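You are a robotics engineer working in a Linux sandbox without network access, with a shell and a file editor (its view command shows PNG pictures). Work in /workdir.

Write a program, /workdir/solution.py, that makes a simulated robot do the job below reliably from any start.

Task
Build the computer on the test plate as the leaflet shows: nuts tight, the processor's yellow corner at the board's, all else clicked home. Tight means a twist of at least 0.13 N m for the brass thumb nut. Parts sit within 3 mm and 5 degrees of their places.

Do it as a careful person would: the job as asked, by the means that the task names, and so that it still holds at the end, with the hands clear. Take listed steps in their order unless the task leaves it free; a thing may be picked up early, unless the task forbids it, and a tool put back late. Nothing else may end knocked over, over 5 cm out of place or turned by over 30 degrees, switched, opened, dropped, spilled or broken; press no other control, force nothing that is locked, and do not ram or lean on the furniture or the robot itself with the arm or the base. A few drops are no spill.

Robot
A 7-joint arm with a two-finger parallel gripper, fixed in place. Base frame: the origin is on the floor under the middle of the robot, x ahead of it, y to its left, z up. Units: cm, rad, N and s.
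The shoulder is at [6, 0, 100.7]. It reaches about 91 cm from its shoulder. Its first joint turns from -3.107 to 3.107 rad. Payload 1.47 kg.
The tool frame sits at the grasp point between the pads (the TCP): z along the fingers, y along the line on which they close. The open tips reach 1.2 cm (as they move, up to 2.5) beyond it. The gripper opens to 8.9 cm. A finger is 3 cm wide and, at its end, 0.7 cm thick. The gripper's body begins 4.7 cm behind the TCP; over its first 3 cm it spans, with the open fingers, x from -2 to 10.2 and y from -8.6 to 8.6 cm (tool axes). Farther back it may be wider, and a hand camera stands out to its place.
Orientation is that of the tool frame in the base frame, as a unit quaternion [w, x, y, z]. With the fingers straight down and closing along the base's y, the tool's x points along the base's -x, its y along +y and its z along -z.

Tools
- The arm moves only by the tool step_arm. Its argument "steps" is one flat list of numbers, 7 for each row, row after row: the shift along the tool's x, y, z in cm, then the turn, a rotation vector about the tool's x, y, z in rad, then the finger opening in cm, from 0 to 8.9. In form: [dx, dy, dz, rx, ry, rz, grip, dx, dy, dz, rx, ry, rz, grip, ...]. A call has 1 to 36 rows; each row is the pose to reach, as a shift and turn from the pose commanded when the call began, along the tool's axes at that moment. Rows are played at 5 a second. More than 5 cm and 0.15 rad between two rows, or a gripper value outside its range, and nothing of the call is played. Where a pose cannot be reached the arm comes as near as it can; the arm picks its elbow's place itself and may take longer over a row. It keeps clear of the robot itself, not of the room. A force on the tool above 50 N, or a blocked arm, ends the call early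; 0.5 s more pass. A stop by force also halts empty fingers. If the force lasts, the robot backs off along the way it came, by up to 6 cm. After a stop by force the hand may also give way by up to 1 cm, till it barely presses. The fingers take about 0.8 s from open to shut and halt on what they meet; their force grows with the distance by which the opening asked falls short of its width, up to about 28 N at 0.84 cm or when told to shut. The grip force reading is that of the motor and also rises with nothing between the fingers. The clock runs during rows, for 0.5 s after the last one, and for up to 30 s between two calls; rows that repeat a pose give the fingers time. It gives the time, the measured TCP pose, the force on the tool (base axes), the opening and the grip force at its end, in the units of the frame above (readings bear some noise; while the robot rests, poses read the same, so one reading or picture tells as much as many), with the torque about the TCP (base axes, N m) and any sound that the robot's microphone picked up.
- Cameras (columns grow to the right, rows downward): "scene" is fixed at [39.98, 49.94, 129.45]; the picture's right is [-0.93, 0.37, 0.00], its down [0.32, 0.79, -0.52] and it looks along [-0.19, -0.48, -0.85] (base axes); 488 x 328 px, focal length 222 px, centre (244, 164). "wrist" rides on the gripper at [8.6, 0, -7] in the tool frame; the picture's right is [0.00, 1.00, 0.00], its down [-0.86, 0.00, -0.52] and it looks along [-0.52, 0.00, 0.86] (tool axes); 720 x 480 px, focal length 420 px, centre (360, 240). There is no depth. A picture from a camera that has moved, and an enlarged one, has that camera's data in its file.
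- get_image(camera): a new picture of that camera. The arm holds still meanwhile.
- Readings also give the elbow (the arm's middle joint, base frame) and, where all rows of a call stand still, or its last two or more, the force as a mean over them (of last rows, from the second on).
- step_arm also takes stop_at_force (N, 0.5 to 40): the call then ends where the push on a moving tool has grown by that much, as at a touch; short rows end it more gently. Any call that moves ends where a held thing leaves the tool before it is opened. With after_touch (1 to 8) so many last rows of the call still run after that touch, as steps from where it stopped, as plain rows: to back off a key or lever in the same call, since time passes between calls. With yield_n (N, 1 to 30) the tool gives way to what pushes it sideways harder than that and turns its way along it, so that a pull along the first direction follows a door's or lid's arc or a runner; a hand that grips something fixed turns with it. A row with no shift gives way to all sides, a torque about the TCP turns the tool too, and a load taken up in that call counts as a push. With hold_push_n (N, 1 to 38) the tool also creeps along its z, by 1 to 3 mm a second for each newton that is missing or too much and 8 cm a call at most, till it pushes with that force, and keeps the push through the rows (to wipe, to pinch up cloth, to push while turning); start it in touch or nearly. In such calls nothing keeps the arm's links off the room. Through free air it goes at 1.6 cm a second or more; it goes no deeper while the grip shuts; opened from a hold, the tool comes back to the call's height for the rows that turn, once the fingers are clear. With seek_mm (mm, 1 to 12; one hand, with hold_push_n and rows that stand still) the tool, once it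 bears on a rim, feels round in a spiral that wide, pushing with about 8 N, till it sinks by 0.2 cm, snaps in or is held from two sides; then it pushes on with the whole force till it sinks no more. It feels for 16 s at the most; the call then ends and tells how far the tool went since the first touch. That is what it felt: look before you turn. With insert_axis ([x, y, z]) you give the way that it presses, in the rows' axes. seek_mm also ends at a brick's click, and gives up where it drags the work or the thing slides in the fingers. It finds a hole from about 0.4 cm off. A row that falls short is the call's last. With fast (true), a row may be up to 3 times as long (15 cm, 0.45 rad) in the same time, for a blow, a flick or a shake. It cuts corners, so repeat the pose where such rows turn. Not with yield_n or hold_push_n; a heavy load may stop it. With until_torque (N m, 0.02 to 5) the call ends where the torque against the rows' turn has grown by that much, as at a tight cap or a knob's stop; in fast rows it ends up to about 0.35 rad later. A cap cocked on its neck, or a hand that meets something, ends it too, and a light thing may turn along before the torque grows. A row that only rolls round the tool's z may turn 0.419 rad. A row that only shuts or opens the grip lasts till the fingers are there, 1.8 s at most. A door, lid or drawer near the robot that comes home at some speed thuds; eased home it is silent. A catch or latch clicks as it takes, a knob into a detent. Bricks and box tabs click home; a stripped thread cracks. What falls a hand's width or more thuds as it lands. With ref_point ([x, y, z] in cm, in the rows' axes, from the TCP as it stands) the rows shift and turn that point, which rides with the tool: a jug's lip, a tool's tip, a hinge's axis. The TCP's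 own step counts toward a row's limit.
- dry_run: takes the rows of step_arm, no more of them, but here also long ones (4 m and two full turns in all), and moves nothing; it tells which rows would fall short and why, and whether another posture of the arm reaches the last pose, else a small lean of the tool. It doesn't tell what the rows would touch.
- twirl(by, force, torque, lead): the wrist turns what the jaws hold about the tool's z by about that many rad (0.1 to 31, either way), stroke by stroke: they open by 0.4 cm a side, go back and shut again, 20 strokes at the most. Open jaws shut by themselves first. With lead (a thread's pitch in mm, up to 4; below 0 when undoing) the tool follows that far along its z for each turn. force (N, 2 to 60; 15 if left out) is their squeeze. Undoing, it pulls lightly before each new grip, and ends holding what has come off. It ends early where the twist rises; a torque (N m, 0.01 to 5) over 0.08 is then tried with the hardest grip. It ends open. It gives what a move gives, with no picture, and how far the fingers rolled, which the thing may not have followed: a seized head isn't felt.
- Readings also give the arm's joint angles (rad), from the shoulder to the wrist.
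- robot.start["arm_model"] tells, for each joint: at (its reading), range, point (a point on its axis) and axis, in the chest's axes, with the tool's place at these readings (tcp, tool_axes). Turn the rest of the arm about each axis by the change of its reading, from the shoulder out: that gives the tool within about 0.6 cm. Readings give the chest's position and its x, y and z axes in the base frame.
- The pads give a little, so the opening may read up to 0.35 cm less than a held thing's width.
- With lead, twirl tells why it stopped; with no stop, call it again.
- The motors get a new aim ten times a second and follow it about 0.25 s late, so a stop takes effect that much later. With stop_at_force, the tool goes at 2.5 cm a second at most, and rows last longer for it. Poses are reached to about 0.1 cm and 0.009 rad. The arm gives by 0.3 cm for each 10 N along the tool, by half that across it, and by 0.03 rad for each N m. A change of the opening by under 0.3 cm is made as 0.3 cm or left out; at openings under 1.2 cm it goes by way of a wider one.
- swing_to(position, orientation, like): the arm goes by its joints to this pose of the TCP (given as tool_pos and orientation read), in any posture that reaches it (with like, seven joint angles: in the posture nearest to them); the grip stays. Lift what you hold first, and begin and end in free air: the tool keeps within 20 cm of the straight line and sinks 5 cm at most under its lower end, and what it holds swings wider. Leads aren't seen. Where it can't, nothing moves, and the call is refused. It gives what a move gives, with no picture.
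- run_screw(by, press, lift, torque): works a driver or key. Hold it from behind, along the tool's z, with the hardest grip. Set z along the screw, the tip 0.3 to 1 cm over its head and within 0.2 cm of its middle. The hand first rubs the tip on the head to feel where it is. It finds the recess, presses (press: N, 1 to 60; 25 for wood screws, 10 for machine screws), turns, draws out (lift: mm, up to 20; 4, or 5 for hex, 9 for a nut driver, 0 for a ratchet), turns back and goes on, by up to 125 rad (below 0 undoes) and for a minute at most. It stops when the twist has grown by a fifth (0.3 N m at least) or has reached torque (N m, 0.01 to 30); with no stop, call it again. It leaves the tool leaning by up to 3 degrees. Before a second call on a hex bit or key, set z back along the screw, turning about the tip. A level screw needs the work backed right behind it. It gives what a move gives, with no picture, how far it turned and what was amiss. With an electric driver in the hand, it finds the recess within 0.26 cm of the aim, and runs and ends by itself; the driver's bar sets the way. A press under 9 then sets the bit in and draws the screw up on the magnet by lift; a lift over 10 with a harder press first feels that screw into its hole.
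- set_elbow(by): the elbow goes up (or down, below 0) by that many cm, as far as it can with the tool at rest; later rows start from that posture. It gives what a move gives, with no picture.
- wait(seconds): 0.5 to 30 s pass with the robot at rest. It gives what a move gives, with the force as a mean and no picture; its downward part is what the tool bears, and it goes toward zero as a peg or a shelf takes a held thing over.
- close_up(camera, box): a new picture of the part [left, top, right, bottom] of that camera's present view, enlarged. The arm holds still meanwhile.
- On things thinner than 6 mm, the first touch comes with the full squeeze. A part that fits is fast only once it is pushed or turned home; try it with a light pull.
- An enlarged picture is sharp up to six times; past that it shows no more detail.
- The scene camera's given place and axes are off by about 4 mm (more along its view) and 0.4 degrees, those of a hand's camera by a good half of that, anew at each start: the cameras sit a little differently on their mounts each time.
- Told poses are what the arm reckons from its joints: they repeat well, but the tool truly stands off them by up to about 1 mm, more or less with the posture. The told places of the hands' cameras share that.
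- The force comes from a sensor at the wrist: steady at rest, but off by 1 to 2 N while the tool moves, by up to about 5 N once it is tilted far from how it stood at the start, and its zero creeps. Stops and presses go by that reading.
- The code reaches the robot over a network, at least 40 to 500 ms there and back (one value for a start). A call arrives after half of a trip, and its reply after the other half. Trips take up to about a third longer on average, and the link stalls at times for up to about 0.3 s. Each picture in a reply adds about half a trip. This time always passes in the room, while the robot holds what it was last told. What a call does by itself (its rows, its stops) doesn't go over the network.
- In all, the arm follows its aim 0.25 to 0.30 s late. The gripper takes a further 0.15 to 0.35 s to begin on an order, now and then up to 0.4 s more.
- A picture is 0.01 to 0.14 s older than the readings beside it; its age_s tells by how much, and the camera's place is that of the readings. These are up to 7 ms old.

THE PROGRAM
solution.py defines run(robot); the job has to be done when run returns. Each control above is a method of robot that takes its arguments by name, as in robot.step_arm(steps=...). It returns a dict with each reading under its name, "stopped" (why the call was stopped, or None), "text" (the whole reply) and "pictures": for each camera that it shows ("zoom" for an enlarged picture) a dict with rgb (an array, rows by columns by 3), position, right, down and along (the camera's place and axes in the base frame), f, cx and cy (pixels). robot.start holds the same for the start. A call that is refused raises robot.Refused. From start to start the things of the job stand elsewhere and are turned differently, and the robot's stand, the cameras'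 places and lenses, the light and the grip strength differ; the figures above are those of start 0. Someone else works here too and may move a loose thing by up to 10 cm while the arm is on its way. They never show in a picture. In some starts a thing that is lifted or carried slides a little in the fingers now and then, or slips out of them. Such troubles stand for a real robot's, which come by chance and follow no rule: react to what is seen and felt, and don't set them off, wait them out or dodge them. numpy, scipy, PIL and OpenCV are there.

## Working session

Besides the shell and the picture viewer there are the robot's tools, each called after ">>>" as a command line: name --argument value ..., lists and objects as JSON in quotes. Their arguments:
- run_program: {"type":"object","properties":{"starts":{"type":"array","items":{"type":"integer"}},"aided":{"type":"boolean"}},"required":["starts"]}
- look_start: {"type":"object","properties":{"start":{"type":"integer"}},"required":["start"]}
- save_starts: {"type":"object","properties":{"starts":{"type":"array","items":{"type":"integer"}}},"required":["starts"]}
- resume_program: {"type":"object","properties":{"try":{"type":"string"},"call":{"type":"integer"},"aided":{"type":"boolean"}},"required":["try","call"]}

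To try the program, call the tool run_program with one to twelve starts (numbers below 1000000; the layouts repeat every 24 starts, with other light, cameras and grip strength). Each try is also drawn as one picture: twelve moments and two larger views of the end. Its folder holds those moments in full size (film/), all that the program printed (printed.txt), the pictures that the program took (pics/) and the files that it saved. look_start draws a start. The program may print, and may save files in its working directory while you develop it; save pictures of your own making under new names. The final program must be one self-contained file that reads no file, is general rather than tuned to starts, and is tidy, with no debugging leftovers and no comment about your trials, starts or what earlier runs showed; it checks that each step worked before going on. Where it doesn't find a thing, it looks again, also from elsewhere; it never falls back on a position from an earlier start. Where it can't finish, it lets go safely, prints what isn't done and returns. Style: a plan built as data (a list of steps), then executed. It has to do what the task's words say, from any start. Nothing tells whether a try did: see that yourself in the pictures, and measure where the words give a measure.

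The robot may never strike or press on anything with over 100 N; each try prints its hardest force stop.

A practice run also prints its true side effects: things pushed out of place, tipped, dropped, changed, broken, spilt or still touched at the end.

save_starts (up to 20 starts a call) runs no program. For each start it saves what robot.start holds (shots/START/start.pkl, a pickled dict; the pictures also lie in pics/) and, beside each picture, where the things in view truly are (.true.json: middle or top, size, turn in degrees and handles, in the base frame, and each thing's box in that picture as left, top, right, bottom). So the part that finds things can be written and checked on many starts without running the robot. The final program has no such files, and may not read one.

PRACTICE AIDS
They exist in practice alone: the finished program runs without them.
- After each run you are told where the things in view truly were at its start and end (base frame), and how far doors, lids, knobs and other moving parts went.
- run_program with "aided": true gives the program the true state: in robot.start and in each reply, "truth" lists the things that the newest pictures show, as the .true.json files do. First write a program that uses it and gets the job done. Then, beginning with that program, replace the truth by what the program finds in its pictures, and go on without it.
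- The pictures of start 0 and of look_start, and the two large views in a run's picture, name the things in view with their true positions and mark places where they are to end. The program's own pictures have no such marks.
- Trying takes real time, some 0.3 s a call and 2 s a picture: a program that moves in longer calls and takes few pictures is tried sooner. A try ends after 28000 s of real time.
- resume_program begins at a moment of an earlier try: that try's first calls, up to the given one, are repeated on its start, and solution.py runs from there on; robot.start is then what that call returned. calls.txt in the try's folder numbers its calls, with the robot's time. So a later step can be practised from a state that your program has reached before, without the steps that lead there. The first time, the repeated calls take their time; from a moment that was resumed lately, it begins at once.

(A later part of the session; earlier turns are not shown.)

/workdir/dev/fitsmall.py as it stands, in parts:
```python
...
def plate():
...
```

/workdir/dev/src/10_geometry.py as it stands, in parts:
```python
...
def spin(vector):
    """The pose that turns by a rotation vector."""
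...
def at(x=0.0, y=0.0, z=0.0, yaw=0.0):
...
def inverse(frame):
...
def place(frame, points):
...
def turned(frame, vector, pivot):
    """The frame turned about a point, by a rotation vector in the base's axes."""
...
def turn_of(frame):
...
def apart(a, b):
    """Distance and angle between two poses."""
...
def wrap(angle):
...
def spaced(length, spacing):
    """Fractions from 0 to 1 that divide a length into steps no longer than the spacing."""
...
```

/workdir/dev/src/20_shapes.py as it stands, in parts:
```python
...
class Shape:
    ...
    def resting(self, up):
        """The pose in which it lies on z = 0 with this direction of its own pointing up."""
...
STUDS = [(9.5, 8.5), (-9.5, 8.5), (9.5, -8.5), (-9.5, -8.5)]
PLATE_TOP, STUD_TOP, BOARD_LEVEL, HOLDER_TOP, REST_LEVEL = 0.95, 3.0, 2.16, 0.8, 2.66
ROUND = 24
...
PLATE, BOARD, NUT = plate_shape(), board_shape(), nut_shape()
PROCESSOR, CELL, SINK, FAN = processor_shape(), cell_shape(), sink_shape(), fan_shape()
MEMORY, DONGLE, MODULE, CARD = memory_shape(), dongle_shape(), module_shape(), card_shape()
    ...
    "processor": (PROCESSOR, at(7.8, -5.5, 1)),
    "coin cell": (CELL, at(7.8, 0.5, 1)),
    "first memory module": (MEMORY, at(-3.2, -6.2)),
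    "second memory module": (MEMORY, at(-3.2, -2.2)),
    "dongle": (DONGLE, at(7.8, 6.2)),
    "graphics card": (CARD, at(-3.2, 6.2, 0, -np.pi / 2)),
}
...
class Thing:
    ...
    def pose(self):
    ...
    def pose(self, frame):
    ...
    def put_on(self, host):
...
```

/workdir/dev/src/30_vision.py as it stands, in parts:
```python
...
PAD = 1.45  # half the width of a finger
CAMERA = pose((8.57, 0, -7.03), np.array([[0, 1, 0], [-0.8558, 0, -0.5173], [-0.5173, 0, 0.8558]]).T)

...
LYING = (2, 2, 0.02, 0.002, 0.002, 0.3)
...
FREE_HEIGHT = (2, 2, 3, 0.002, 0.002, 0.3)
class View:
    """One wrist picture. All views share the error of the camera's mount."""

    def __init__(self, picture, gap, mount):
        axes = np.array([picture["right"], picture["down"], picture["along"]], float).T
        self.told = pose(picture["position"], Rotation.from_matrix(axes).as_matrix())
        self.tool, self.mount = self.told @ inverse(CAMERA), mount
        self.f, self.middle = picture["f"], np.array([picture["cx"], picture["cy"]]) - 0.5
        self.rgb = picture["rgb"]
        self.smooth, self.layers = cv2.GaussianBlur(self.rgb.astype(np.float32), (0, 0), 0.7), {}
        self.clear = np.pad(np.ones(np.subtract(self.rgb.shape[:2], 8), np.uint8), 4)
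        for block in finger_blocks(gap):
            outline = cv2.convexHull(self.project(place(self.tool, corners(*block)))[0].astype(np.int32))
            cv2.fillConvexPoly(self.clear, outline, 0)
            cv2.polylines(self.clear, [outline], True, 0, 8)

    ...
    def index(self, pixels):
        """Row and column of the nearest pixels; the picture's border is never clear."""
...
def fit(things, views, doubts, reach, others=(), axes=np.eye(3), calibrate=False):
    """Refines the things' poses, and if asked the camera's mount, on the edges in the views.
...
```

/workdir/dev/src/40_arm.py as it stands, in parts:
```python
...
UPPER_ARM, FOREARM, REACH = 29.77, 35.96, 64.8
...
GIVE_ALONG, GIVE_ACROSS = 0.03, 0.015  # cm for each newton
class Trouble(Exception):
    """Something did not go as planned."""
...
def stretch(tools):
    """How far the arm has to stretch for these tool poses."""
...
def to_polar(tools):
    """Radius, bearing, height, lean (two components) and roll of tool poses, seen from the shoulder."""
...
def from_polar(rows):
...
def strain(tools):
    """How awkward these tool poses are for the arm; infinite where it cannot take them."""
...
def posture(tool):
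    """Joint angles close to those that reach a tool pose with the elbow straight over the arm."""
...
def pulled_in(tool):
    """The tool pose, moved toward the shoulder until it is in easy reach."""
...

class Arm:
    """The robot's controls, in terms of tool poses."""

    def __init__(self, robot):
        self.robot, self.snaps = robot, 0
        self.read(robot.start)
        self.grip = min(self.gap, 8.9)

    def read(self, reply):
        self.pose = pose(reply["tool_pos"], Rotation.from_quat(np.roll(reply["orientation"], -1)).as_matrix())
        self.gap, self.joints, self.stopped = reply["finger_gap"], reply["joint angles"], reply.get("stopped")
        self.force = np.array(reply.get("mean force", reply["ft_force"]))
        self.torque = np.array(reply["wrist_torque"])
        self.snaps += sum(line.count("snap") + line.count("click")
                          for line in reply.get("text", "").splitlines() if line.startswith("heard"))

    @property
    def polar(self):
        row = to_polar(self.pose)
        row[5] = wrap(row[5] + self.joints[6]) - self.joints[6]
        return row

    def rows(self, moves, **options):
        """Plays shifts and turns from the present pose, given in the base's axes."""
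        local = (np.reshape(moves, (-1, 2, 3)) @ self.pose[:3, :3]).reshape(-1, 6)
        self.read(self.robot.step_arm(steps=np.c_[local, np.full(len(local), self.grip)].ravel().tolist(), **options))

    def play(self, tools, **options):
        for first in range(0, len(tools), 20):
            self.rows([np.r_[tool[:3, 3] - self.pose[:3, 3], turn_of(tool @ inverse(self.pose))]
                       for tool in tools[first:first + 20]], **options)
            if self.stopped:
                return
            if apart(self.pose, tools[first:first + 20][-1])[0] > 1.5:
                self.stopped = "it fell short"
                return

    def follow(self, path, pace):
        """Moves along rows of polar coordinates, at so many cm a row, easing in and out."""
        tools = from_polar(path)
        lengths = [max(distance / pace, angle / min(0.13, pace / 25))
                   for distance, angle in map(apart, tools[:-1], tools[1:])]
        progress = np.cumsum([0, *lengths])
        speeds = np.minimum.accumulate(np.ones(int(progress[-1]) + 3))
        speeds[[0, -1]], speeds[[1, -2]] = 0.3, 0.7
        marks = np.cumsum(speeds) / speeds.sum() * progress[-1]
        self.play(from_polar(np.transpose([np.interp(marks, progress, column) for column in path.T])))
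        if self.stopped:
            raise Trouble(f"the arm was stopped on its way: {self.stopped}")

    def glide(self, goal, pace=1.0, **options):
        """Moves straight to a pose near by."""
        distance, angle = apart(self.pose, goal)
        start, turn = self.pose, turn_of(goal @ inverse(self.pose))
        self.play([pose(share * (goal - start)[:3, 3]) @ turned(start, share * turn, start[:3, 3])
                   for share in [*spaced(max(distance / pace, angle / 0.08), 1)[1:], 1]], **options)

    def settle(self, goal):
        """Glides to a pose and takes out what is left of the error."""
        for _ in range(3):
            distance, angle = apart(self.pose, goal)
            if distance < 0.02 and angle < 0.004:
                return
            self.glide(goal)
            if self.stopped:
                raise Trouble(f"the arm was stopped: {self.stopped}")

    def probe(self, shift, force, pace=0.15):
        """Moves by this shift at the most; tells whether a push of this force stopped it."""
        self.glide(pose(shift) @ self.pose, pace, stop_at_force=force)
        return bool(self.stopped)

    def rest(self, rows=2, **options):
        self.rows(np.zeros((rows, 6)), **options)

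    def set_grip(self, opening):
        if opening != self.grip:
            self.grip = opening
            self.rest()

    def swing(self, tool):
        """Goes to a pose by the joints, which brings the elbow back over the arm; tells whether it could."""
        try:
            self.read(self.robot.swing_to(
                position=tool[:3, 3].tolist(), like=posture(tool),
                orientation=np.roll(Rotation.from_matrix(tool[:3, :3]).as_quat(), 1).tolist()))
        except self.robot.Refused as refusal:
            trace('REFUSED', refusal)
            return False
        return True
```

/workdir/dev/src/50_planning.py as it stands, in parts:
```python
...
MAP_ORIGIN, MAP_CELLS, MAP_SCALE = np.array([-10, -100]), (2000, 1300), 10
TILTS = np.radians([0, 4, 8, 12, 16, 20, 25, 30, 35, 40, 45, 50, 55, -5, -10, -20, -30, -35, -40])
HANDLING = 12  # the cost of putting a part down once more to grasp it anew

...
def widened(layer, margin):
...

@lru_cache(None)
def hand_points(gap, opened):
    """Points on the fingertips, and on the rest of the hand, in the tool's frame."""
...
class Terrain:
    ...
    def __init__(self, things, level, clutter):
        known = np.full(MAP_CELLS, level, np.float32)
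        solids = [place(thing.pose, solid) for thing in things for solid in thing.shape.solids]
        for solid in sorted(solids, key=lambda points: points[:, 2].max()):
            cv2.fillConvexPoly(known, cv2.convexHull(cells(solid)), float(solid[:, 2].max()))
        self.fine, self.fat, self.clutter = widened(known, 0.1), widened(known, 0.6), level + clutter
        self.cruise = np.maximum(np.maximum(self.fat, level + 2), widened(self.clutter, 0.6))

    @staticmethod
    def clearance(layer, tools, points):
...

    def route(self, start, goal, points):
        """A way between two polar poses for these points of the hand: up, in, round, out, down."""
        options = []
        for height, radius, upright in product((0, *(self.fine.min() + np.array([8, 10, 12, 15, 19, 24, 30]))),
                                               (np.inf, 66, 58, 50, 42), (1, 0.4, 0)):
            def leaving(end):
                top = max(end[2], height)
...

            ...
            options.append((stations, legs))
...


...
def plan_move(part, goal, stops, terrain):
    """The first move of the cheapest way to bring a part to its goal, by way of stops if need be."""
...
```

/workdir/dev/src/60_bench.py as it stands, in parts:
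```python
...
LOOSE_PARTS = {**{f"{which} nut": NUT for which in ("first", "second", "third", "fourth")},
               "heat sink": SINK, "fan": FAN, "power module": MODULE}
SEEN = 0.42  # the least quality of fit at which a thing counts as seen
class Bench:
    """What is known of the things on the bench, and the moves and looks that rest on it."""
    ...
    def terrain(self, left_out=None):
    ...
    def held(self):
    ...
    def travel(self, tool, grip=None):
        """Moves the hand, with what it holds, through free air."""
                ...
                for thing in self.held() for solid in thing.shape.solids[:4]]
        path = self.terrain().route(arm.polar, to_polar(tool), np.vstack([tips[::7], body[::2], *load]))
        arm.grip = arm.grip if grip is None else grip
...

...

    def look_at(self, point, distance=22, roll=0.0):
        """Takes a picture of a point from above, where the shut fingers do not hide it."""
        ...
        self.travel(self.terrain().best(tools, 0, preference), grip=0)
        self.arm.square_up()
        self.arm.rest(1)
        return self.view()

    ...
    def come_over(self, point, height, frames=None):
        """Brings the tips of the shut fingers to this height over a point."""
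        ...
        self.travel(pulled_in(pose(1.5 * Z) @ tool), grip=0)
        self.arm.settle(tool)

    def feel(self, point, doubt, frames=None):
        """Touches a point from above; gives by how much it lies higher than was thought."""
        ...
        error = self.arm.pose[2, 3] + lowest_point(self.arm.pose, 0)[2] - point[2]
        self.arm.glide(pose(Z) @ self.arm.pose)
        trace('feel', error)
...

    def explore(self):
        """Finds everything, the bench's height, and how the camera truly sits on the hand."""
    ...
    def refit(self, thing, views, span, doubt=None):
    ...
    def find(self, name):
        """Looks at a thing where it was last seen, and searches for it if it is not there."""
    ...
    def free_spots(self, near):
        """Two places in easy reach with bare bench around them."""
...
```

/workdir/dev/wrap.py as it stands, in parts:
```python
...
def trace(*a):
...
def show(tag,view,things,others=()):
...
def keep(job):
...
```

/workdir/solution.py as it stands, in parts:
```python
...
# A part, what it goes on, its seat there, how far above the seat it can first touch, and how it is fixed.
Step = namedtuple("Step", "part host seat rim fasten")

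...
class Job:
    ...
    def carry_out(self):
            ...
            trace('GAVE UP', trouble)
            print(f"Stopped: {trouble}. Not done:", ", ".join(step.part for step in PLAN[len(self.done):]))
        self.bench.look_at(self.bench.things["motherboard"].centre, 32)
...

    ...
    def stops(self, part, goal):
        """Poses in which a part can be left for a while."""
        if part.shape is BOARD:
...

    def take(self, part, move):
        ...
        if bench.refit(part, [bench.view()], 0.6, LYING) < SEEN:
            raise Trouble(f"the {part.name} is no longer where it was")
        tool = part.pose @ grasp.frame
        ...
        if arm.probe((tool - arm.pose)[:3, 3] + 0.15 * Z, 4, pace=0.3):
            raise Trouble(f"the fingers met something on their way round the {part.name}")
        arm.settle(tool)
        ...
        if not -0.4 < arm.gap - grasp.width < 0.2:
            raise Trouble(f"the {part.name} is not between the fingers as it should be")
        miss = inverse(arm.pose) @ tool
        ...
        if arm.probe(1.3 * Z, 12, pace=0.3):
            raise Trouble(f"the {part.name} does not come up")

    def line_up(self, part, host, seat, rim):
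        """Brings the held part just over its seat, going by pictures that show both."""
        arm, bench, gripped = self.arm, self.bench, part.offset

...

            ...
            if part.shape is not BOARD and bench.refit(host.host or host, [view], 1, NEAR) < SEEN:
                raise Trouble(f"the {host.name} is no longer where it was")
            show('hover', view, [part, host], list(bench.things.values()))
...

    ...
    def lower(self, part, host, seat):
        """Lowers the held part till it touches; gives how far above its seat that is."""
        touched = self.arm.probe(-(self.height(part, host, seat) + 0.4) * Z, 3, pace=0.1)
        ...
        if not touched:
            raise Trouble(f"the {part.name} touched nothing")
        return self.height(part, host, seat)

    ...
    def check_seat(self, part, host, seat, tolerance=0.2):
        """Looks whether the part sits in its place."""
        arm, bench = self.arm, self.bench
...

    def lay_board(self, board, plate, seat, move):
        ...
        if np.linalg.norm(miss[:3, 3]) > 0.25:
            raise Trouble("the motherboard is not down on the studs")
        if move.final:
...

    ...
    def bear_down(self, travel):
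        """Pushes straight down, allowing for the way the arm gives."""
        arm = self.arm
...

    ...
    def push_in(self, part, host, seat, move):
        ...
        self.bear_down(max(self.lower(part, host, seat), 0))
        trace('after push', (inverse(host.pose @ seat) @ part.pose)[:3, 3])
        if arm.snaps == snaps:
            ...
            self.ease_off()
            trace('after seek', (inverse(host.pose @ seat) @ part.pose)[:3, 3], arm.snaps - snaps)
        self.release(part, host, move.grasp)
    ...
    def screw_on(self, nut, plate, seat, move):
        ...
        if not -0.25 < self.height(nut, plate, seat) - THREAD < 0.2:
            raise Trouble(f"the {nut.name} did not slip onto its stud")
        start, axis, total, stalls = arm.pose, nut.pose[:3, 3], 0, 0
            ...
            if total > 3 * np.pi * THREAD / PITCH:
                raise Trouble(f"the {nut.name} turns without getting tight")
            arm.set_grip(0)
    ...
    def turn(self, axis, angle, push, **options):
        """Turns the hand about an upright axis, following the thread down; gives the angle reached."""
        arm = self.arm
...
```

```bash
cd /workdir/runs; cat $(ls -d 0*|tail -1)/log.txt
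```

```text
[1 3] (40, 0.3, 90, 0, 0, 0) True [ 0.29 -0.14  0.01  2.4   0.    0.89 -0.  ] [ 0.3  -0.18  0.    2.41  0.    0.91  0.  ] [-0.04  0.02  0.02] 3.300
[2 6] (68, 0.8, 88, 0, 0, 2) True [ 0.78  0.85  0.04  1.04 -0.03  1.25 -1.98] [ 0.8   0.8   0.    1.11  0.    1.23 -2.  ] [ 0.03 -0.01 -0.02] 3.000
[3 9] (45, 0.5, 95, 0, -0.55, 0) True [ 0.51 -0.33 -0.01  2.67 -0.02  0.26  0.02] [ 0.5  -0.37  0.    2.67  0.    0.29  0.  ] [-0.02  0.04 -0.01] 3.100
[4 12] (78, 0.5, 88, 0, -0.6, 0.3) True [ 0.47  0.82  0.03  1.34 -0.05  0.38 -0.27] [ 0.5   0.79  0.    1.38  0.    0.37 -0.3 ] [0.06 0.   0.05] 2.300
[5 14] (55, 0.5, 88, 0.2, -0.1, 1.5) True [ 0.27  0.3   0.18  1.95  0.21  0.81 -1.7 ] [ 0.41  0.27  0.    1.97  0.    0.8  -1.59] [-0.03 -0.02  0.05] 2.400
[6 17] (39.6, 0.71, 88, 0, -0.55, 0) True [ 0.71 -0.33  0.01  2.91  0.04  0.01 -0.02] [ 0.71 -0.38  0.    2.92  0.    0.05  0.  ] [-0.01 -0.04 -0.02] 2.700
[7 20] (33, 0.2, 88, 0, 0, -2.6) True [ 0.16 -0.35  0.04  2.66  0.02  0.83  2.59] [ 0.2  -0.39  0.    2.67  0.    0.86  2.6 ] [ 0.02  0.01 -0.02] 3.600
[8 24] (33, 0.7, 88, 0, -0.35, 0) True [ 0.72 -0.59 -0.02  2.96 -0.03  0.41  0.02] [ 0.7  -0.64  0.    2.97  0.    0.46  0.  ] [0.05 0.01 0.  ] 3.700
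[9 27] (50, -0.5, 88, 0, 0.5, 0) True [-0.49  0.61 -0.02  1.43  0.01  1.6  -0.01] [-0.5   0.57  0.    1.46  0.    1.6   0.  ] [ 0.03  0.   -0.03] 3.300
[10 32] (60, 0.9, 88, 0, 0, 2.7) True [ 0.89  0.52  0.01  1.59 -0.01  1.03 -2.69] [ 0.9   0.48  0.    1.62  0.    1.04 -2.7 ] [ 0.08 -0.02  0.02] 4.600
[11 36] (48, 0.3, 88, 0, 0, 0.3) True [ 0.35  0.14 -0.05  2.14  0.01  0.86 -0.31] [ 0.3   0.11  0.    2.15  0.    0.88 -0.3 ] [ 0.   -0.07  0.  ] 3.500
[25 49] [0.  0.  0.3] {} 
 [[ 0.02 -0.02  0.01  0.    0.    0.01  0.    0.03  0.01  0.01  0.01  0.  ]
 [ 0.    0.02  0.    0.01  0.    0.   -0.01  0.    0.01  0.02  0.01  0.01]
 [ 0.01  0.    0.03  0.01  0.03 -0.03  0.03  0.   -0.    0.   -0.    0.02]]
[41 65] [0.02 0.   0.  ] {} 
 [[-0.02  0.04  0.02  0.   -0.02 -0.04  0.09  0.07  0.09  0.11 -0.01  0.01  0.03  0.05  0.07 -0.01]
 [ 0.01  0.07  0.07  0.07  0.07  0.07  0.02  0.03  0.03  0.03  0.05  0.05  0.05  0.05  0.05  0.  ]
 [ 0.03  0.01  0.02  0.02  0.02  0.02  0.02  0.03  0.03  0.03  0.02  0.02  0.02  0.02  0.02  0.01]]
[57 81] [-0.  -0.  -0.1] {} 
 [[ 0.   -0.02  0.   -0.02  0.02  0.01  0.02  0.    0.01  0.01  0.03  0.04  0.03  0.05  0.06  0.03]
 [ 0.02  0.01 -0.01  0.02  0.    0.03  0.02  0.02  0.01  0.02  0.    0.02  0.03  0.02  0.02  0.02]
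 [ 0.01 -0.    0.   -0.    0.01  0.   -0.   -0.05 -0.   -0.02  0.02  0.02  0.03  0.04  0.02  0.06]]
[61 85] [0. 0. 0.] {} 
 [[0.02 0.03 0.03 0.03]
 [0.02 0.02 0.02 0.02]
 [0.05 0.05 0.05 0.05]]
[69 93] [-0.  -0.  -0.5] {'stop_at_force': 5} 
 [[ 0.06  0.01  0.03  0.01  0.04  0.01  0.03  0.  ]
 [ 0.03  0.01  0.02  0.01  0.01  0.    0.01  0.04]
 [ 0.   -0.02 -0.03  0.    0.02  0.02  0.01  0.02]]
[83 108] [0.  0.  0.3] {} 
 [[-0.02 -0.02 -0.02  0.   -0.03 -0.03 -0.04 -0.01 -0.05 -0.06 -0.04  0.02]
 [-0.01  0.01 -0.03 -0.01  0.    0.    0.01 -0.01 -0.01  0.01 -0.01 -0.08]
 [ 0.01 -0.03  0.04 -0.03  0.01  0.01  0.02 -0.03  0.02 -0.03  0.01  0.03]]
[99 125] [0.02 0.   0.  ] {} 
 [[ 0.    0.02 -0.02 -0.03 -0.05  0.03  0.01 -0.01  0.01  0.03  0.05 -0.01  0.01  0.03  0.05  0.07]
 [-0.08 -0.04 -0.05 -0.05 -0.05  0.02  0.02  0.02  0.02  0.02  0.02 -0.04 -0.04 -0.04 -0.04 -0.04]
 [ 0.04 -0.01 -0.04 -0.03 -0.03 -0.05 -0.03 -0.04 -0.04 -0.04 -0.04 -0.03 -0.04 -0.04 -0.04 -0.04]]
[115 141] [-0.  -0.  -0.1] {} 
 [[ 0.08  0.06  0.04  0.06  0.04  0.05  0.03  0.04  0.04  0.05  0.07 -0.01  0.03  0.03  0.    0.01]
 [-0.04 -0.04 -0.04 -0.04 -0.04 -0.04 -0.04 -0.02 -0.03 -0.02 -0.03 -0.02 -0.02 -0.03 -0.01 -0.03]
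 [-0.06 -0.06 -0.09 -0.09 -0.07  0.04  0.01 -0.07 -0.04 -0.04 -0.03 -0.01  0.    0.02 -0.01 -0.02]]
[119 145] [0. 0. 0.] {} 
 [[ 0.01  0.01  0.01  0.01]
 [-0.03 -0.03 -0.03 -0.03]
 [-0.03 -0.03 -0.03 -0.03]]
[127 153] [-0.  -0.  -0.5] {'stop_at_force': 5} 
 [[ 0.04  0.01  0.02  0.01  0.02 -0.01  0.01 -0.02]
 [ 0.   -0.01 -0.01  0.   -0.01 -0.02  0.02  0.  ]
 [-0.04 -0.01 -0.05  0.01 -0.04  0.   -0.05 -0.01]]
[127 153] END cpu 0.224 pics 0
```

```bash
cd /workdir/dev; python3 - <<'E'
p='src/40_arm.py'; s=open(p).read()
s=s[:s.index('class Arm:')]+'''class Arm:
    """The robot's controls, in terms of tool poses."""

    def __init__(self, robot):
        self.robot, self.snaps = robot, 0
        self.read(robot.start, np.eye(4))
        self.grip = min(self.gap, 8.9)

    def read(self, reply, aim):
        """Takes the readings, and the pose commanded as far as they bear it out."""
        self.pose = pose(reply["tool_pos"], Rotation.from_quat(np.roll(reply["orientation"], -1)).as_matrix())
        self.gap, self.joints, self.stopped = reply["finger_gap"], reply["joint angles"], reply.get("stopped")
        self.force = np.array(reply.get("mean force", reply["ft_force"]))
        self.torque = np.array(reply["wrist_torque"])
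        self.snaps += sum(line.count("snap") + line.count("click")
                          for line in reply.get("text", "").splitlines() if line.startswith("heard"))
        distance, angle = apart(aim, self.pose)
        self.aim = aim if distance < 0.15 and angle < 0.012 and not self.stopped else self.pose

    @property
    def polar(self):
        row = to_polar(self.aim)
        row[5] = wrap(row[5] + self.joints[6]) - self.joints[6]
        return row

    def play(self, tools, **options):
        """Goes through these tool poses, one a row, unless something stops the arm."""
        for first in range(0, len(tools), 30):
            rows = tools[first:first + 30]
            steps = [np.r_[shift[:3, 3], turn_of(shift), self.grip] for shift in inverse(self.aim) @ rows]
            self.read(self.robot.step_arm(steps=np.ravel(steps).tolist(), **options), rows[-1])
            if not self.stopped and apart(self.pose, rows[-1])[0] > 1.5:
                self.stopped = "it fell short"
            if self.stopped:
                return

    def must_arrive(self):
        if self.stopped:
            raise Trouble(f"the arm was stopped on its way: {self.stopped}")

    def follow(self, path, pace):
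        """Moves along rows of polar coordinates, at so many cm a row, easing in and out."""
        tools = from_polar(path)
        lengths = [max(distance / pace, angle / min(0.13, pace / 25))
                   for distance, angle in map(apart, tools[:-1], tools[1:])]
        progress = np.cumsum([0, *lengths])
        if progress[-1] > 0.01:
            speeds = np.ones(int(progress[-1]) + 3)
            speeds[[0, -1]], speeds[[1, -2]] = 0.3, 0.7
            marks = np.cumsum(speeds) / speeds.sum() * progress[-1]
            self.play(from_polar(np.transpose([np.interp(marks, progress, column) for column in path.T])))
            self.must_arrive()

    def swing(self, tool):
        """Goes to a pose by the joints, which brings the elbow back over the arm; tells whether it could."""
        try:
            self.read(self.robot.swing_to(
                position=tool[:3, 3].tolist(), like=posture(tool),
                orientation=np.roll(Rotation.from_matrix(tool[:3, :3]).as_quat(), 1).tolist()), tool)
        except self.robot.Refused as refusal:
            trace('REFUSED', refusal)
            return False
        self.must_arrive()
        return True

    def line(self, goal, pace):
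        """Poses on the straight way to a pose near by."""
        distance, angle = apart(self.aim, goal)
        start, turn = self.aim, turn_of(goal @ inverse(self.aim))
        return [pose(share * (goal - start)[:3, 3]) @ turned(start, share * turn, start[:3, 3])
                for share in [*spaced(max(distance / pace, angle / 0.08), 1)[1:], 1]]

    def glide(self, goal, pace=1.0):
        self.play(self.line(goal, pace))
        self.must_arrive()

    def probe(self, shift, force, pace=0.15):
        """Moves by this shift at the most; tells whether a push of this force stopped it."""
        self.play(self.line(pose(shift) @ self.aim, pace), stop_at_force=force)
        return bool(self.stopped)

    def rest(self, rows=2, **options):
        self.play([self.aim] * rows, **options)

    def set_grip(self, opening):
        if opening != self.grip:
            self.grip = opening
            self.rest()

    def picture(self):
        reply = self.robot.get_image(camera="wrist")
        self.read(reply, self.aim)
        return reply["pictures"]["wrist"]
'''
open(p,'w').write(s)

p='src/30_vision.py'; s=open(p).read()
s=s.replace("pose((8.57, 0, -7.03)","pose((8.53, 0, -7.03)")
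s=s.replace('''    def __init__(self, picture, gap, mount):
        axes = np.array([picture["right"], picture["down"], picture["along"]], float).T
        self.told = pose(picture["position"], Rotation.from_matrix(axes).as_matrix())
        self.tool, self.mount = self.told @ inverse(CAMERA), mount
''','''    def __init__(self, picture, tcp, gap, mount):
        axes = Rotation.from_matrix(np.transpose([picture["right"], picture["down"], picture["along"]])).as_matrix()
        self.tool = pose(tcp, axes @ CAMERA[:3, :3].T)
        self.told, self.mount = self.tool @ CAMERA, mount
''')
open(p,'w').write(s)

p='src/20_shapes.py'; s=open(p).read()
s=s.replace("= 0.95, 3.0, 2.16, 0.8, 2.66","= 0.8, 3.0, 2.16, 0.8, 2.66")
open(p,'w').write(s)

p='src/50_planning.py'; s=open(p).read()
a=s.index('    def route('); b=s.index('@lru_cache(None)\ndef grasps_of')
s=s[:a]+'''    def route(self, start, goal, points, least):
        """A way between two polar poses for these points of the hand: up and in, round, out and down."""
        options = []
        for height, radius, upright in product((0, 7, 8.5, 10, 12, 15, 19, 24, 30), (np.inf, 66, 58, 50, 42), (1, 0.4, 0)):
            def leaving(end):
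                top = max(end[2], self.level + max(height, least))
                return [end, np.r_[end[:2], end[2] + upright * (top - end[2]), end[3:]],
                        np.r_[min(end[0], radius), end[1], top, end[3:]]]

            stations = np.array(leaving(start) + leaving(goal)[::-1])
            options.append((stations, np.linalg.norm(np.diff(stations, axis=0) * POLAR_SCALE, axis=1)))
        best = (np.inf, None)
        for stations, lengths in sorted(options, key=lambda option: option[1].sum()):
            if lengths.sum() >= best[0]:
                break
            legs = [a + spaced(length + 0.01, 1.5)[:, None] * (b - a) for a, b, length in zip(stations, stations[1:], lengths)]
            way, cost = [np.vstack(legs[:2]), legs[2], np.vstack(legs[3:])], lengths.sum()
            for rows, layer in zip(way, (self.cruise, self.wide if lengths[2] > SWING else self.cruise, self.cruise)):
                tools = from_polar(rows)
                cost += (3 * (np.maximum(2.5 - self.clearance(layer, tools, points), 0) ** 2).sum()
                         + 100 * np.maximum(stretch(tools) - REACH + 0.2, 0).sum() + 20 * np.isinf(strain(tools)).sum())
            best = min(best, (cost, way), key=lambda option: option[0])
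        return best[1]


'''+s[b:]
s=s.replace('''        self.cruise = np.maximum(np.maximum(self.fat, level + 2), widened(self.clutter, 0.6))
''','''        self.level, self.cruise = level, np.maximum(np.maximum(self.fat, level + 2), widened(self.clutter, 0.6))
        self.wide = cv2.dilate(self.cruise, np.ones((4 * MAP_SCALE, 4 * MAP_SCALE), np.uint8))
''')
s=s.replace('''HANDLING = 12 ''','''POLAR_SCALE, SWING = (1, 55, 1, 20, 20, 12), 10  # cm for each polar unit; the length from which the arm swings
HANDLING = 12 ''')
open(p,'w').write(s)

p='src/60_bench.py'; s=open(p).read()
a=s.index('        path = self.terrain().route('); b=s.index('    def look_at')
s=s[:a]+'''        askew, pace = abs(arm.joints[2]) > 0.7, 2 if load else 3.5
        up, across, down = self.terrain().route(arm.polar, to_polar(tool), np.vstack([tips[::7], body[::2], *load]),
                                                19 if askew else 0)
        arm.grip = arm.grip if grip is None else grip
        if askew or np.linalg.norm((across[-1] - across[0]) * POLAR_SCALE) > SWING:
            arm.follow(up, pace)
            arm.follow(down if arm.swing(from_polar(across)[-1]) else np.vstack([across, down]), pace)
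        else:
            arm.follow(np.vstack([up, across, down]), pace)
        arm.rest(1)
        if np.linalg.norm(arm.pose[:3, 3] - tool[:3, 3]) > 1:
            raise Trouble("the arm did not get to where it was sent")

    def view(self):
        return View(self.arm.picture(), self.arm.pose[:3, 3], self.arm.gap, self.mount)

'''+s[b:]
s=s.replace('''        self.arm.square_up()
        self.arm.rest(1)
        return''','''        return''').replace('''            self.arm.square_up()
            self.arm.rest(1)
''','')
s=s.replace("self.arm.settle(tool)","self.arm.glide(tool)").replace("self.arm.glide(pose(Z) @ self.arm.pose)","self.arm.glide(pose(Z) @ self.arm.aim)")
open(p,'w').write(s)
E
grep -n "View(" *.py | head; cat overlay.py | head -30; cat resid.py
```

```text
resid.py:23:            L=data(s); V=[View(d['pic'],0,M[s]) for d in L if k in d['tag']]; T=[x for x in truths(L) if x['name']==name]
t_bench.py:4:    L=data(s); V=[View(d['pic'],0,M[s]) for d in L if d['tag']=='survey']; C=[View(d['pic'],0,M[s]) for d in L if d['tag']=='calib']; T=truths(L)
t_cal.py:5:    L=data(s); m=np.eye(4); V=[View(d['pic'],0,m) for d in L if d['tag']=='survey']; C=[View(d['pic'],0,m) for d in L if d['tag']=='calib']
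t_close.py:5:    L=data(s); V=[View(d['pic'],0,M[s]) for d in L if k in d['tag']]; T=truths(L)
t_detect.py:5:    L=data(s); m=pickle.load(open('mounts.pkl','rb'))[s]; V=[View(d['pic'],0,m) for d in L if d['tag']=='survey']; T=truths(L); o=f'{s}'; th=[]
def overlay(view,things,others=(),sc=1,reach=.1):
    im=cv2.resize(view.rgb,None,fx=sc,fy=sc,interpolation=cv2.INTER_CUBIC)
    e=cv2.resize(cv2.morphologyEx(view.clear,cv2.MORPH_GRADIENT,np.ones((2,2),np.uint8)),None,fx=sc,fy=sc)>0; im[e]=(255,128,0)
    for t in things:
        P,uv,n,off=view.match(t,[o for o in {*things,*others} if o is not t],reach)
        for u,o in zip(uv,off):
            cv2.circle(im,tuple(int(x) for x in np.round(((u+.5)*sc-.5)*16)),14,(0,255,255) if not abs(o)<1.5 else (255,0,255),-1,cv2.LINE_AA,4)
    return im
def yaw_of(T): return np.degrees(np.arctan2(T[1,0],T[0,0]))
def brief(T): return f'({T[0,3]:.2f},{T[1,3]:.2f},{T[2,3]:.2f}|{yaw_of(T):.1f} t{np.degrees(np.arccos(np.clip(T[2,2],-1,1))):.1f})'
from lib import *
from collections import defaultdict
def residuals(pairs,reach=.2,least=6):
    """pairs: (view, thing, others). prints mean inward offset (cm) for each straight edge"""
    R=defaultdict(list)
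    for v,t,o in pairs:
        P,uv,n,off=v.match(t,o,reach)
        if not len(P): continue
        L=place(inverse(t.pose),P); E=t.shape.edges; k=np.linalg.norm(L[:,None]-E[:,:3],axis=2).argmin(1); d=v.project(P)[1]/v.f
        for i,x in zip(k,off*d):
            e=E[i]; a=abs(e[3:6]).argmax(); p=e[:3].round(2)+0.
            key=tuple('*' if j==a else float(p[j]) for j in range(3)) if abs(e[3+a])>.999 else ('round',float(p[2]))
            R[key].append(x)
    for k,x in sorted(R.items(),key=lambda kv:str(kv[0])):
        x=np.array(x); g=x[np.isfinite(x)]
        if len(x)>=least: print(k,len(x),f'found {len(g)/len(x):.2f}',f'inward {np.median(g):+.3f} mad {np.median(abs(g-np.median(g))):.3f}' if len(g) else '')
if __name__=='__main__':
    KINDS={'plate':(PLATE,'test plate'),'board':(BOARD,'motherboard'),'nut':(NUT,'brass thumb nut'),'sink':(SINK,'heat sink'),'fan':(FAN,'processor fan'),'module':(MODULE,'yellow power module')}
    M=pickle.load(open('mounts.pkl','rb'))
    for k in sys.argv[1:]:
        sh,name=KINDS[k]; pairs=[]; print('==',k)
        for s in SETS:
            L=data(s); V=[View(d['pic'],0,M[s]) for d in L if k in d['tag']]; T=[x for x in truths(L) if x['name']==name]
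            if k=='module' and T[0]['centre'][2]>74.65: continue
            for q,t in detect(sh,V,lambda p=0:[76.5 if k=='board' else 74])[:1]:
                c=place(t.pose,(sh.outline.min(0)+sh.outline.max(0))/2)
                if min(np.linalg.norm(np.array(x['centre'])-c) for x in T)<.4: pairs.append((V[0],t,[]))
        residuals(pairs,least=25)
```

```bash
cd /workdir/dev; cat > src/70_job.py <<'E'

# ------------------------------------------------------------------ the job

# A part, what it goes on, its seat there, how far above the seat it can first touch, and how it is fixed.
Step = namedtuple("Step", "part host seat rim fasten")

NEAR = (2, 2, 0.1, 0.003, 0.003, 0.3)            # doubt about a host right under the camera
HELD = (0.15, 0.03, 0.04, 0.005, 0.015, 0.005)   # doubt about a part in the fingers, in the tool's axes
THREAD, PITCH, TIGHT = 0.49, 0.07, 0.16          # a nut's travel, its travel per turn, its twist in N m
PUSH = 33                                        # newtons that any part needs at most to click home
TRIES = 3


class Job:
    def __init__(self, robot):
        self.arm = Arm(robot)
        self.bench = Bench(self.arm)
        self.done, self.move = [], None

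    def carry_out(self):
        try:
            if not self.bench.things:
                self.bench.explore()
                keep(self)
            for step in PLAN[len(self.done):]:
                self.attempt(step)
                self.done.append(step.part)
                keep(self)
        except Trouble as trouble:
            trace('GAVE UP', trouble)
            print(f"Stopped: {trouble}. Not done:", ", ".join(step.part for step in PLAN[len(self.done):]))
        self.bench.look_at(self.bench.things["motherboard"].centre, 32)
        show('end', self.bench.view(), [self.bench.things["motherboard"]])

    def attempt(self, step):
        for _ in range(TRIES):
            try:
                while not self.advance(step):
                    pass
                return
            except Trouble as trouble:
                trace('TROUBLE', step.part, trouble)
                show('trouble', self.bench.view(), [self.bench.things[step.part]])
                self.back_off()
        raise Trouble(f"the {step.part} could not be fitted")

    def back_off(self):
        """Frees the hand after a mishap: what is still held and comes away stays in the fingers."""
        arm = self.arm
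        for part in self.bench.held():
            if abs(arm.gap - self.move.grasp.width) < 0.4 and not arm.probe(1.5 * Z, 8):
                return
            part.put_on(None)
        if self.move:
            arm.set_grip(max(arm.grip, self.move.grasp.opened))
        arm.probe(3 * Z, 8, pace=0.5)

    def advance(self, step):
        """Moves a part to its seat, or to a stop on the way there; tells whether it is fitted."""
        bench = self.bench
        if not bench.held():
            if step.part == "motherboard":
                bench.find(step.host)
            part = bench.find(step.part)
            goal = bench.things[step.host].pose @ step.seat
            self.move = plan_move(part, goal, self.stops(part, goal), bench.terrain(part))
            trace('move', to_polar(self.move.source @ self.move.grasp.frame), to_polar(self.move.target @ self.move.grasp.frame), self.move.grasp.width, self.move.final, self.move.stroke)
            self.seat = inverse(bench.things[step.host].pose) @ self.move.target
            self.take(part)
        part, host = bench.things[step.part], bench.things[step.host]
        if self.move.final or part.shape is BOARD:
            self.line_up(part, host, self.seat, step.rim)
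            step.fasten(self, part, host, self.seat)
        else:
            self.set_down(part)
        return self.move.final

    def stops(self, part, goal):
        """Poses in which a part can be left for a while."""
        if part.shape is BOARD:
            return [goal @ at(yaw=np.pi)]
        if part.shape in (MEMORY, DONGLE, CARD, CELL):
            return []
        return [pose(spot) @ at(yaw=yaw) @ part.shape.resting(up)
                for spot in self.bench.free_spots(part.centre) for up in part.shape.rests
                for yaw in np.arange(0, 2 * np.pi / (part.shape.symmetry if up @ Z else 1) - 0.01, np.pi / 6)]

    def take(self, part):
        arm, bench, grasp = self.arm, self.bench, self.move.grasp
        part.pose = self.move.source
        tool = part.pose @ grasp.frame
        if grasp.depth < 0.8 and part.pose[2, 2] > 0.99:
            part.pose = pose(Z * bench.feel(place(part.pose, part.shape.feel), 0.5, [pose(axes=tool[:3, :3])])) @ part.pose
        bench.travel(pulled_in(tool @ pose(-5 * Z)), grasp.opened)
        if bench.refit(part, [bench.view()], 0.6, LYING) < SEEN:
            raise Trouble(f"the {part.name} is no longer where it was")
        if part.shape.symmetry == ROUND:
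            part.pose = pose(part.pose[:3, 3], self.move.source[:3, :3])
        tool = part.pose @ grasp.frame
        bench.travel(pose((grasp.depth + 0.4) * Z) @ tool)
        if arm.probe((tool - arm.aim)[:3, 3], 4, pace=0.3):
            raise Trouble(f"the fingers met something on their way round the {part.name}")
        arm.set_grip(0)
        trace('grip', arm.gap, grasp.width, (tool - arm.pose)[:3, 3], arm.force)
        if not -0.4 < arm.gap - grasp.width < 0.2:
            raise Trouble(f"the {part.name} is not between the fingers as it should be")
        miss = inverse(arm.pose) @ tool
        part.host, part.offset = arm, pose(miss[:3, 3] * (1, 0, 1)) @ spin(turn_of(miss) * Y) @ inverse(grasp.frame)
        if arm.probe(1.3 * Z, 12, pace=0.3):
            raise Trouble(f"the {part.name} does not come up")

    def line_up(self, part, host, seat, rim):
        """Brings the held part just over its seat, going by pictures that show both."""
        arm, bench, gripped = self.arm, self.bench, part.offset

        def hovering(height):
            return pose((rim + height) * Z) @ host.pose @ seat @ inverse(part.offset)

        bench.travel(pulled_in(hovering(2)))
        for height in (0.7, 0.2):
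            view = bench.view()
            part.offset = gripped
            share = fit([part], [view], [HELD], 0.3, axes=arm.pose[:3, :3])[0]
            trace('held', part.name, share, place(part.offset, part.shape.mark.centre) - place(gripped, part.shape.mark.centre), turn_of(part.offset @ inverse(gripped)) * 1000, arm.gap)
            if part.shape is not BOARD and bench.refit(host, [view], 1, NEAR) < SEEN:
                raise Trouble(f"the {host.name} is no longer where it was")
            show('hover', view, [part], list(bench.things.values()))
            arm.glide(hovering(height))

    def height(self, part, host, seat):
        return (inverse(host.pose @ seat) @ part.pose)[2, 3]

    def lower(self, part, host, seat, force=3):
        """Lowers the held part till it touches; gives how far above its seat that is."""
        touched = self.arm.probe(-(self.height(part, host, seat) + 0.3 + force * GIVE_ALONG) * Z, force, pace=0.1)
        self.arm.rest()
        trace('lowered', touched, (inverse(host.pose @ seat) @ part.pose)[:3, 3], self.arm.force)
        if not touched:
            raise Trouble(f"the {part.name} touched nothing")
        return self.height(part, host, seat)

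    def release(self, part, host):
        self.arm.set_grip(self.move.grasp.opened)
        part.put_on(host)
        self.arm.glide(pose((self.move.grasp.depth + 0.6) * Z) @ self.arm.aim, 0.6)

    def set_down(self, part):
        tool = self.move.target @ inverse(part.offset)
        self.bench.travel(pose(0.8 * Z) @ tool)
        self.arm.probe(-1.4 * Z, 3, pace=0.1)
        self.release(part, None)

    def check_seat(self, part, host, seat):
        """Looks whether the part sits in its place."""
        arm, bench = self.arm, self.bench
        bench.travel(pulled_in(arm.aim @ pose(-4 * Z)), max(arm.grip, 5))
        view = bench.view()
        part.pose = host.pose @ seat
        bench.refit(host, [view], 0.6, NEAR)
        quality = bench.refit(part, [view], 0.4, LYING)
        miss = inverse(seat) @ part.offset
        trace('SEATED', part.name, quality, miss[:3, 3], turn_of(miss), arm.snaps)
        part.pose = host.pose @ seat

    def lay_board(self, board, plate, seat):
        if self.lower(board, plate, seat) > 0.25:
            self.lower(board, plate, seat, 8)
        self.release(board, None)
        board.pose = plate.pose @ seat
        views = [self.bench.look_at(board.centre, 30, roll) for roll in (-0.8, 0.8)]
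        self.bench.refit(board, views, 1, FREE_HEIGHT)
        self.bench.refit(plate, views, 1)
        miss = inverse(plate.pose @ seat) @ board.pose
        trace('SEATED board', miss[:3, 3], turn_of(miss))
        if np.linalg.norm(miss[:3, 3]) > 0.3:
            raise Trouble("the motherboard is not down on the studs")
        board.pose = pose(-miss[2, 3] * Z) @ board.pose
        if self.move.final:
            plate.host, plate.offset = board, inverse(seat)

    def lay_in(self, part, host, seat):
        self.lower(part, host, seat)
        self.release(part, host)
        self.check_seat(part, host, seat)

    def press_in(self, part, host, seat):
        self.lower(part, host, seat)
        self.release(part, host)
        self.press(part, host, seat)
        self.check_seat(part, host, seat)

    def bear_down(self, travel):
        """Pushes straight down, allowing for the way the arm gives."""
        arm = self.arm
        axis = arm.pose[:3, 2]
        give = GIVE_ACROSS * Z + (GIVE_ALONG - GIVE_ACROSS) * axis * axis[2]
        arm.probe(-travel * Z - 1.3 * PUSH * give, PUSH, pace=0.12)
        trace('pushed', bool(arm.stopped), arm.force, arm.snaps)
        self.ease_off()

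    def ease_off(self):
        arm = self.arm
        arm.rest()
        if np.linalg.norm(arm.force) > 5:
            axis = arm.pose[:3, 2]
            give = GIVE_ACROSS * arm.force + (GIVE_ALONG - GIVE_ACROSS) * axis * (axis @ arm.force)
            arm.glide(pose(0.85 * give) @ arm.aim, 0.3)
            trace('eased', arm.force)

    def seek(self, force):
        self.arm.rest(8, hold_push_n=force, seek_mm=3, insert_axis=(-self.arm.aim[2, :3]).tolist())
        self.ease_off()

    def press(self, part, host, seat):
        self.bench.come_over(place(host.pose @ seat, part.shape.feel), self.height(part, host, seat) + 0.6)
        self.arm.probe(-2 * Z, 3)
        self.bear_down(0.3)
        self.arm.glide(pose(1.5 * Z) @ self.arm.aim)

    def push_in(self, part, host, seat):
        arm, snaps = self.arm, self.arm.snaps
        self.bear_down(max(self.lower(part, host, seat), 0))
        trace('after push', (inverse(host.pose @ seat) @ part.pose)[:3, 3])
        if arm.snaps == snaps:
            self.seek(PUSH)
            trace('after seek', (inverse(host.pose @ seat) @ part.pose)[:3, 3], arm.snaps - snaps)
        self.release(part, host)
        if arm.snaps == snaps:
            self.press(part, host, seat)
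        self.check_seat(part, host, seat)

    def screw_on(self, nut, board, seat):
        arm, move = self.arm, self.move
        if self.lower(nut, board, seat) > THREAD + 0.15:
            self.seek(6)
            trace('after seek', (inverse(board.pose @ seat) @ nut.pose)[:3, 3], arm.force)
        if not -0.25 < self.height(nut, board, seat) - THREAD < 0.2:
            raise Trouble(f"the {nut.name} did not slip onto its stud")
        start, axis, total, stalls = arm.pose, nut.pose[:3, 3], 0, 0
        while stalls < 2:
            if total > 3 * np.pi * THREAD / PITCH:
                raise Trouble(f"the {nut.name} turns without getting tight")
            arm.set_grip(0)
            before = arm.force
            angle = self.turn(axis, -move.stroke, 0.08 if total < 7 else 0, until_torque=TIGHT)
            stalls = stalls + 1 if arm.stopped else 0
            total -= angle
            trace('stroke', angle, total, bool(arm.stopped), 'twist', (arm.torque + np.cross(arm.pose[:3, 3] - axis, arm.force) / 100)[2], before, arm.force, arm.gap)
            arm.set_grip(move.grasp.opened)
            if stalls < 2:
                self.turn(axis, -angle, 0, pose(-min(total * PITCH / (2 * np.pi), THREAD) * Z) @ start)
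        self.release(nut, board)
        self.check_seat(nut, board, seat)

    def turn(self, axis, angle, push, end=None, **options):
        """Turns the hand about an upright axis, following the thread down; gives the angle reached."""
        arm = self.arm
        start, upright = arm.aim, arm.aim[2, 2] < -0.9995
        angles = angle * spaced(angle, 0.4 if upright else 0.14)[1:]
        tools = [pose((min(a, 0) * PITCH / (2 * np.pi) - push) * Z) @ turned(start, a * Z, axis) for a in angles]
        arm.play(tools + [end] * (end is not None), fast=bool(upright), **options)
        return angle / 2 + wrap(np.arctan2(*(arm.pose @ inverse(start))[1::-1, 0]) - angle / 2)


PLAN = [
    Step("motherboard", "test plate", at(z=BOARD_LEVEL), 1.0, Job.lay_board),
    *[Step(name, "motherboard", at(x, y), STUD_TOP - BOARD_LEVEL, Job.screw_on)
      for name, (x, y) in zip(LOOSE_PARTS, STUDS)],
    Step("processor", "motherboard", at(0.5, 2, 0.36), 0.2, Job.lay_in),
    Step("coin cell", "motherboard", at(6, -1.3, 0.4), 0.2, Job.press_in),
    Step("heat sink", "motherboard", at(0.5, 2, 0.8), 0.95, Job.push_in),
    Step("fan", "motherboard", at(0.5, 2, 3.4), 0.45, Job.push_in),
    Step("second memory module", "motherboard", at(0, -4.3, 0.22), 0.95, Job.push_in),
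    Step("first memory module", "motherboard", at(0, -6.8, 0.22), 0.95, Job.push_in),
    Step("dongle", "motherboard", at(6.2, 4.8, 0.42), 0.95, Job.push_in),
    Step("power module", "motherboard", at(9.2, 1.5, 0.2), 0.95, Job.push_in),
    Step("graphics card", "motherboard", at(-7.2, 1.2, 0.22), 0.55, Job.push_in),
]


def run(robot):
    Job(robot).carry_out()
E
python3 build.py dev
```

```text
1556 lines
```

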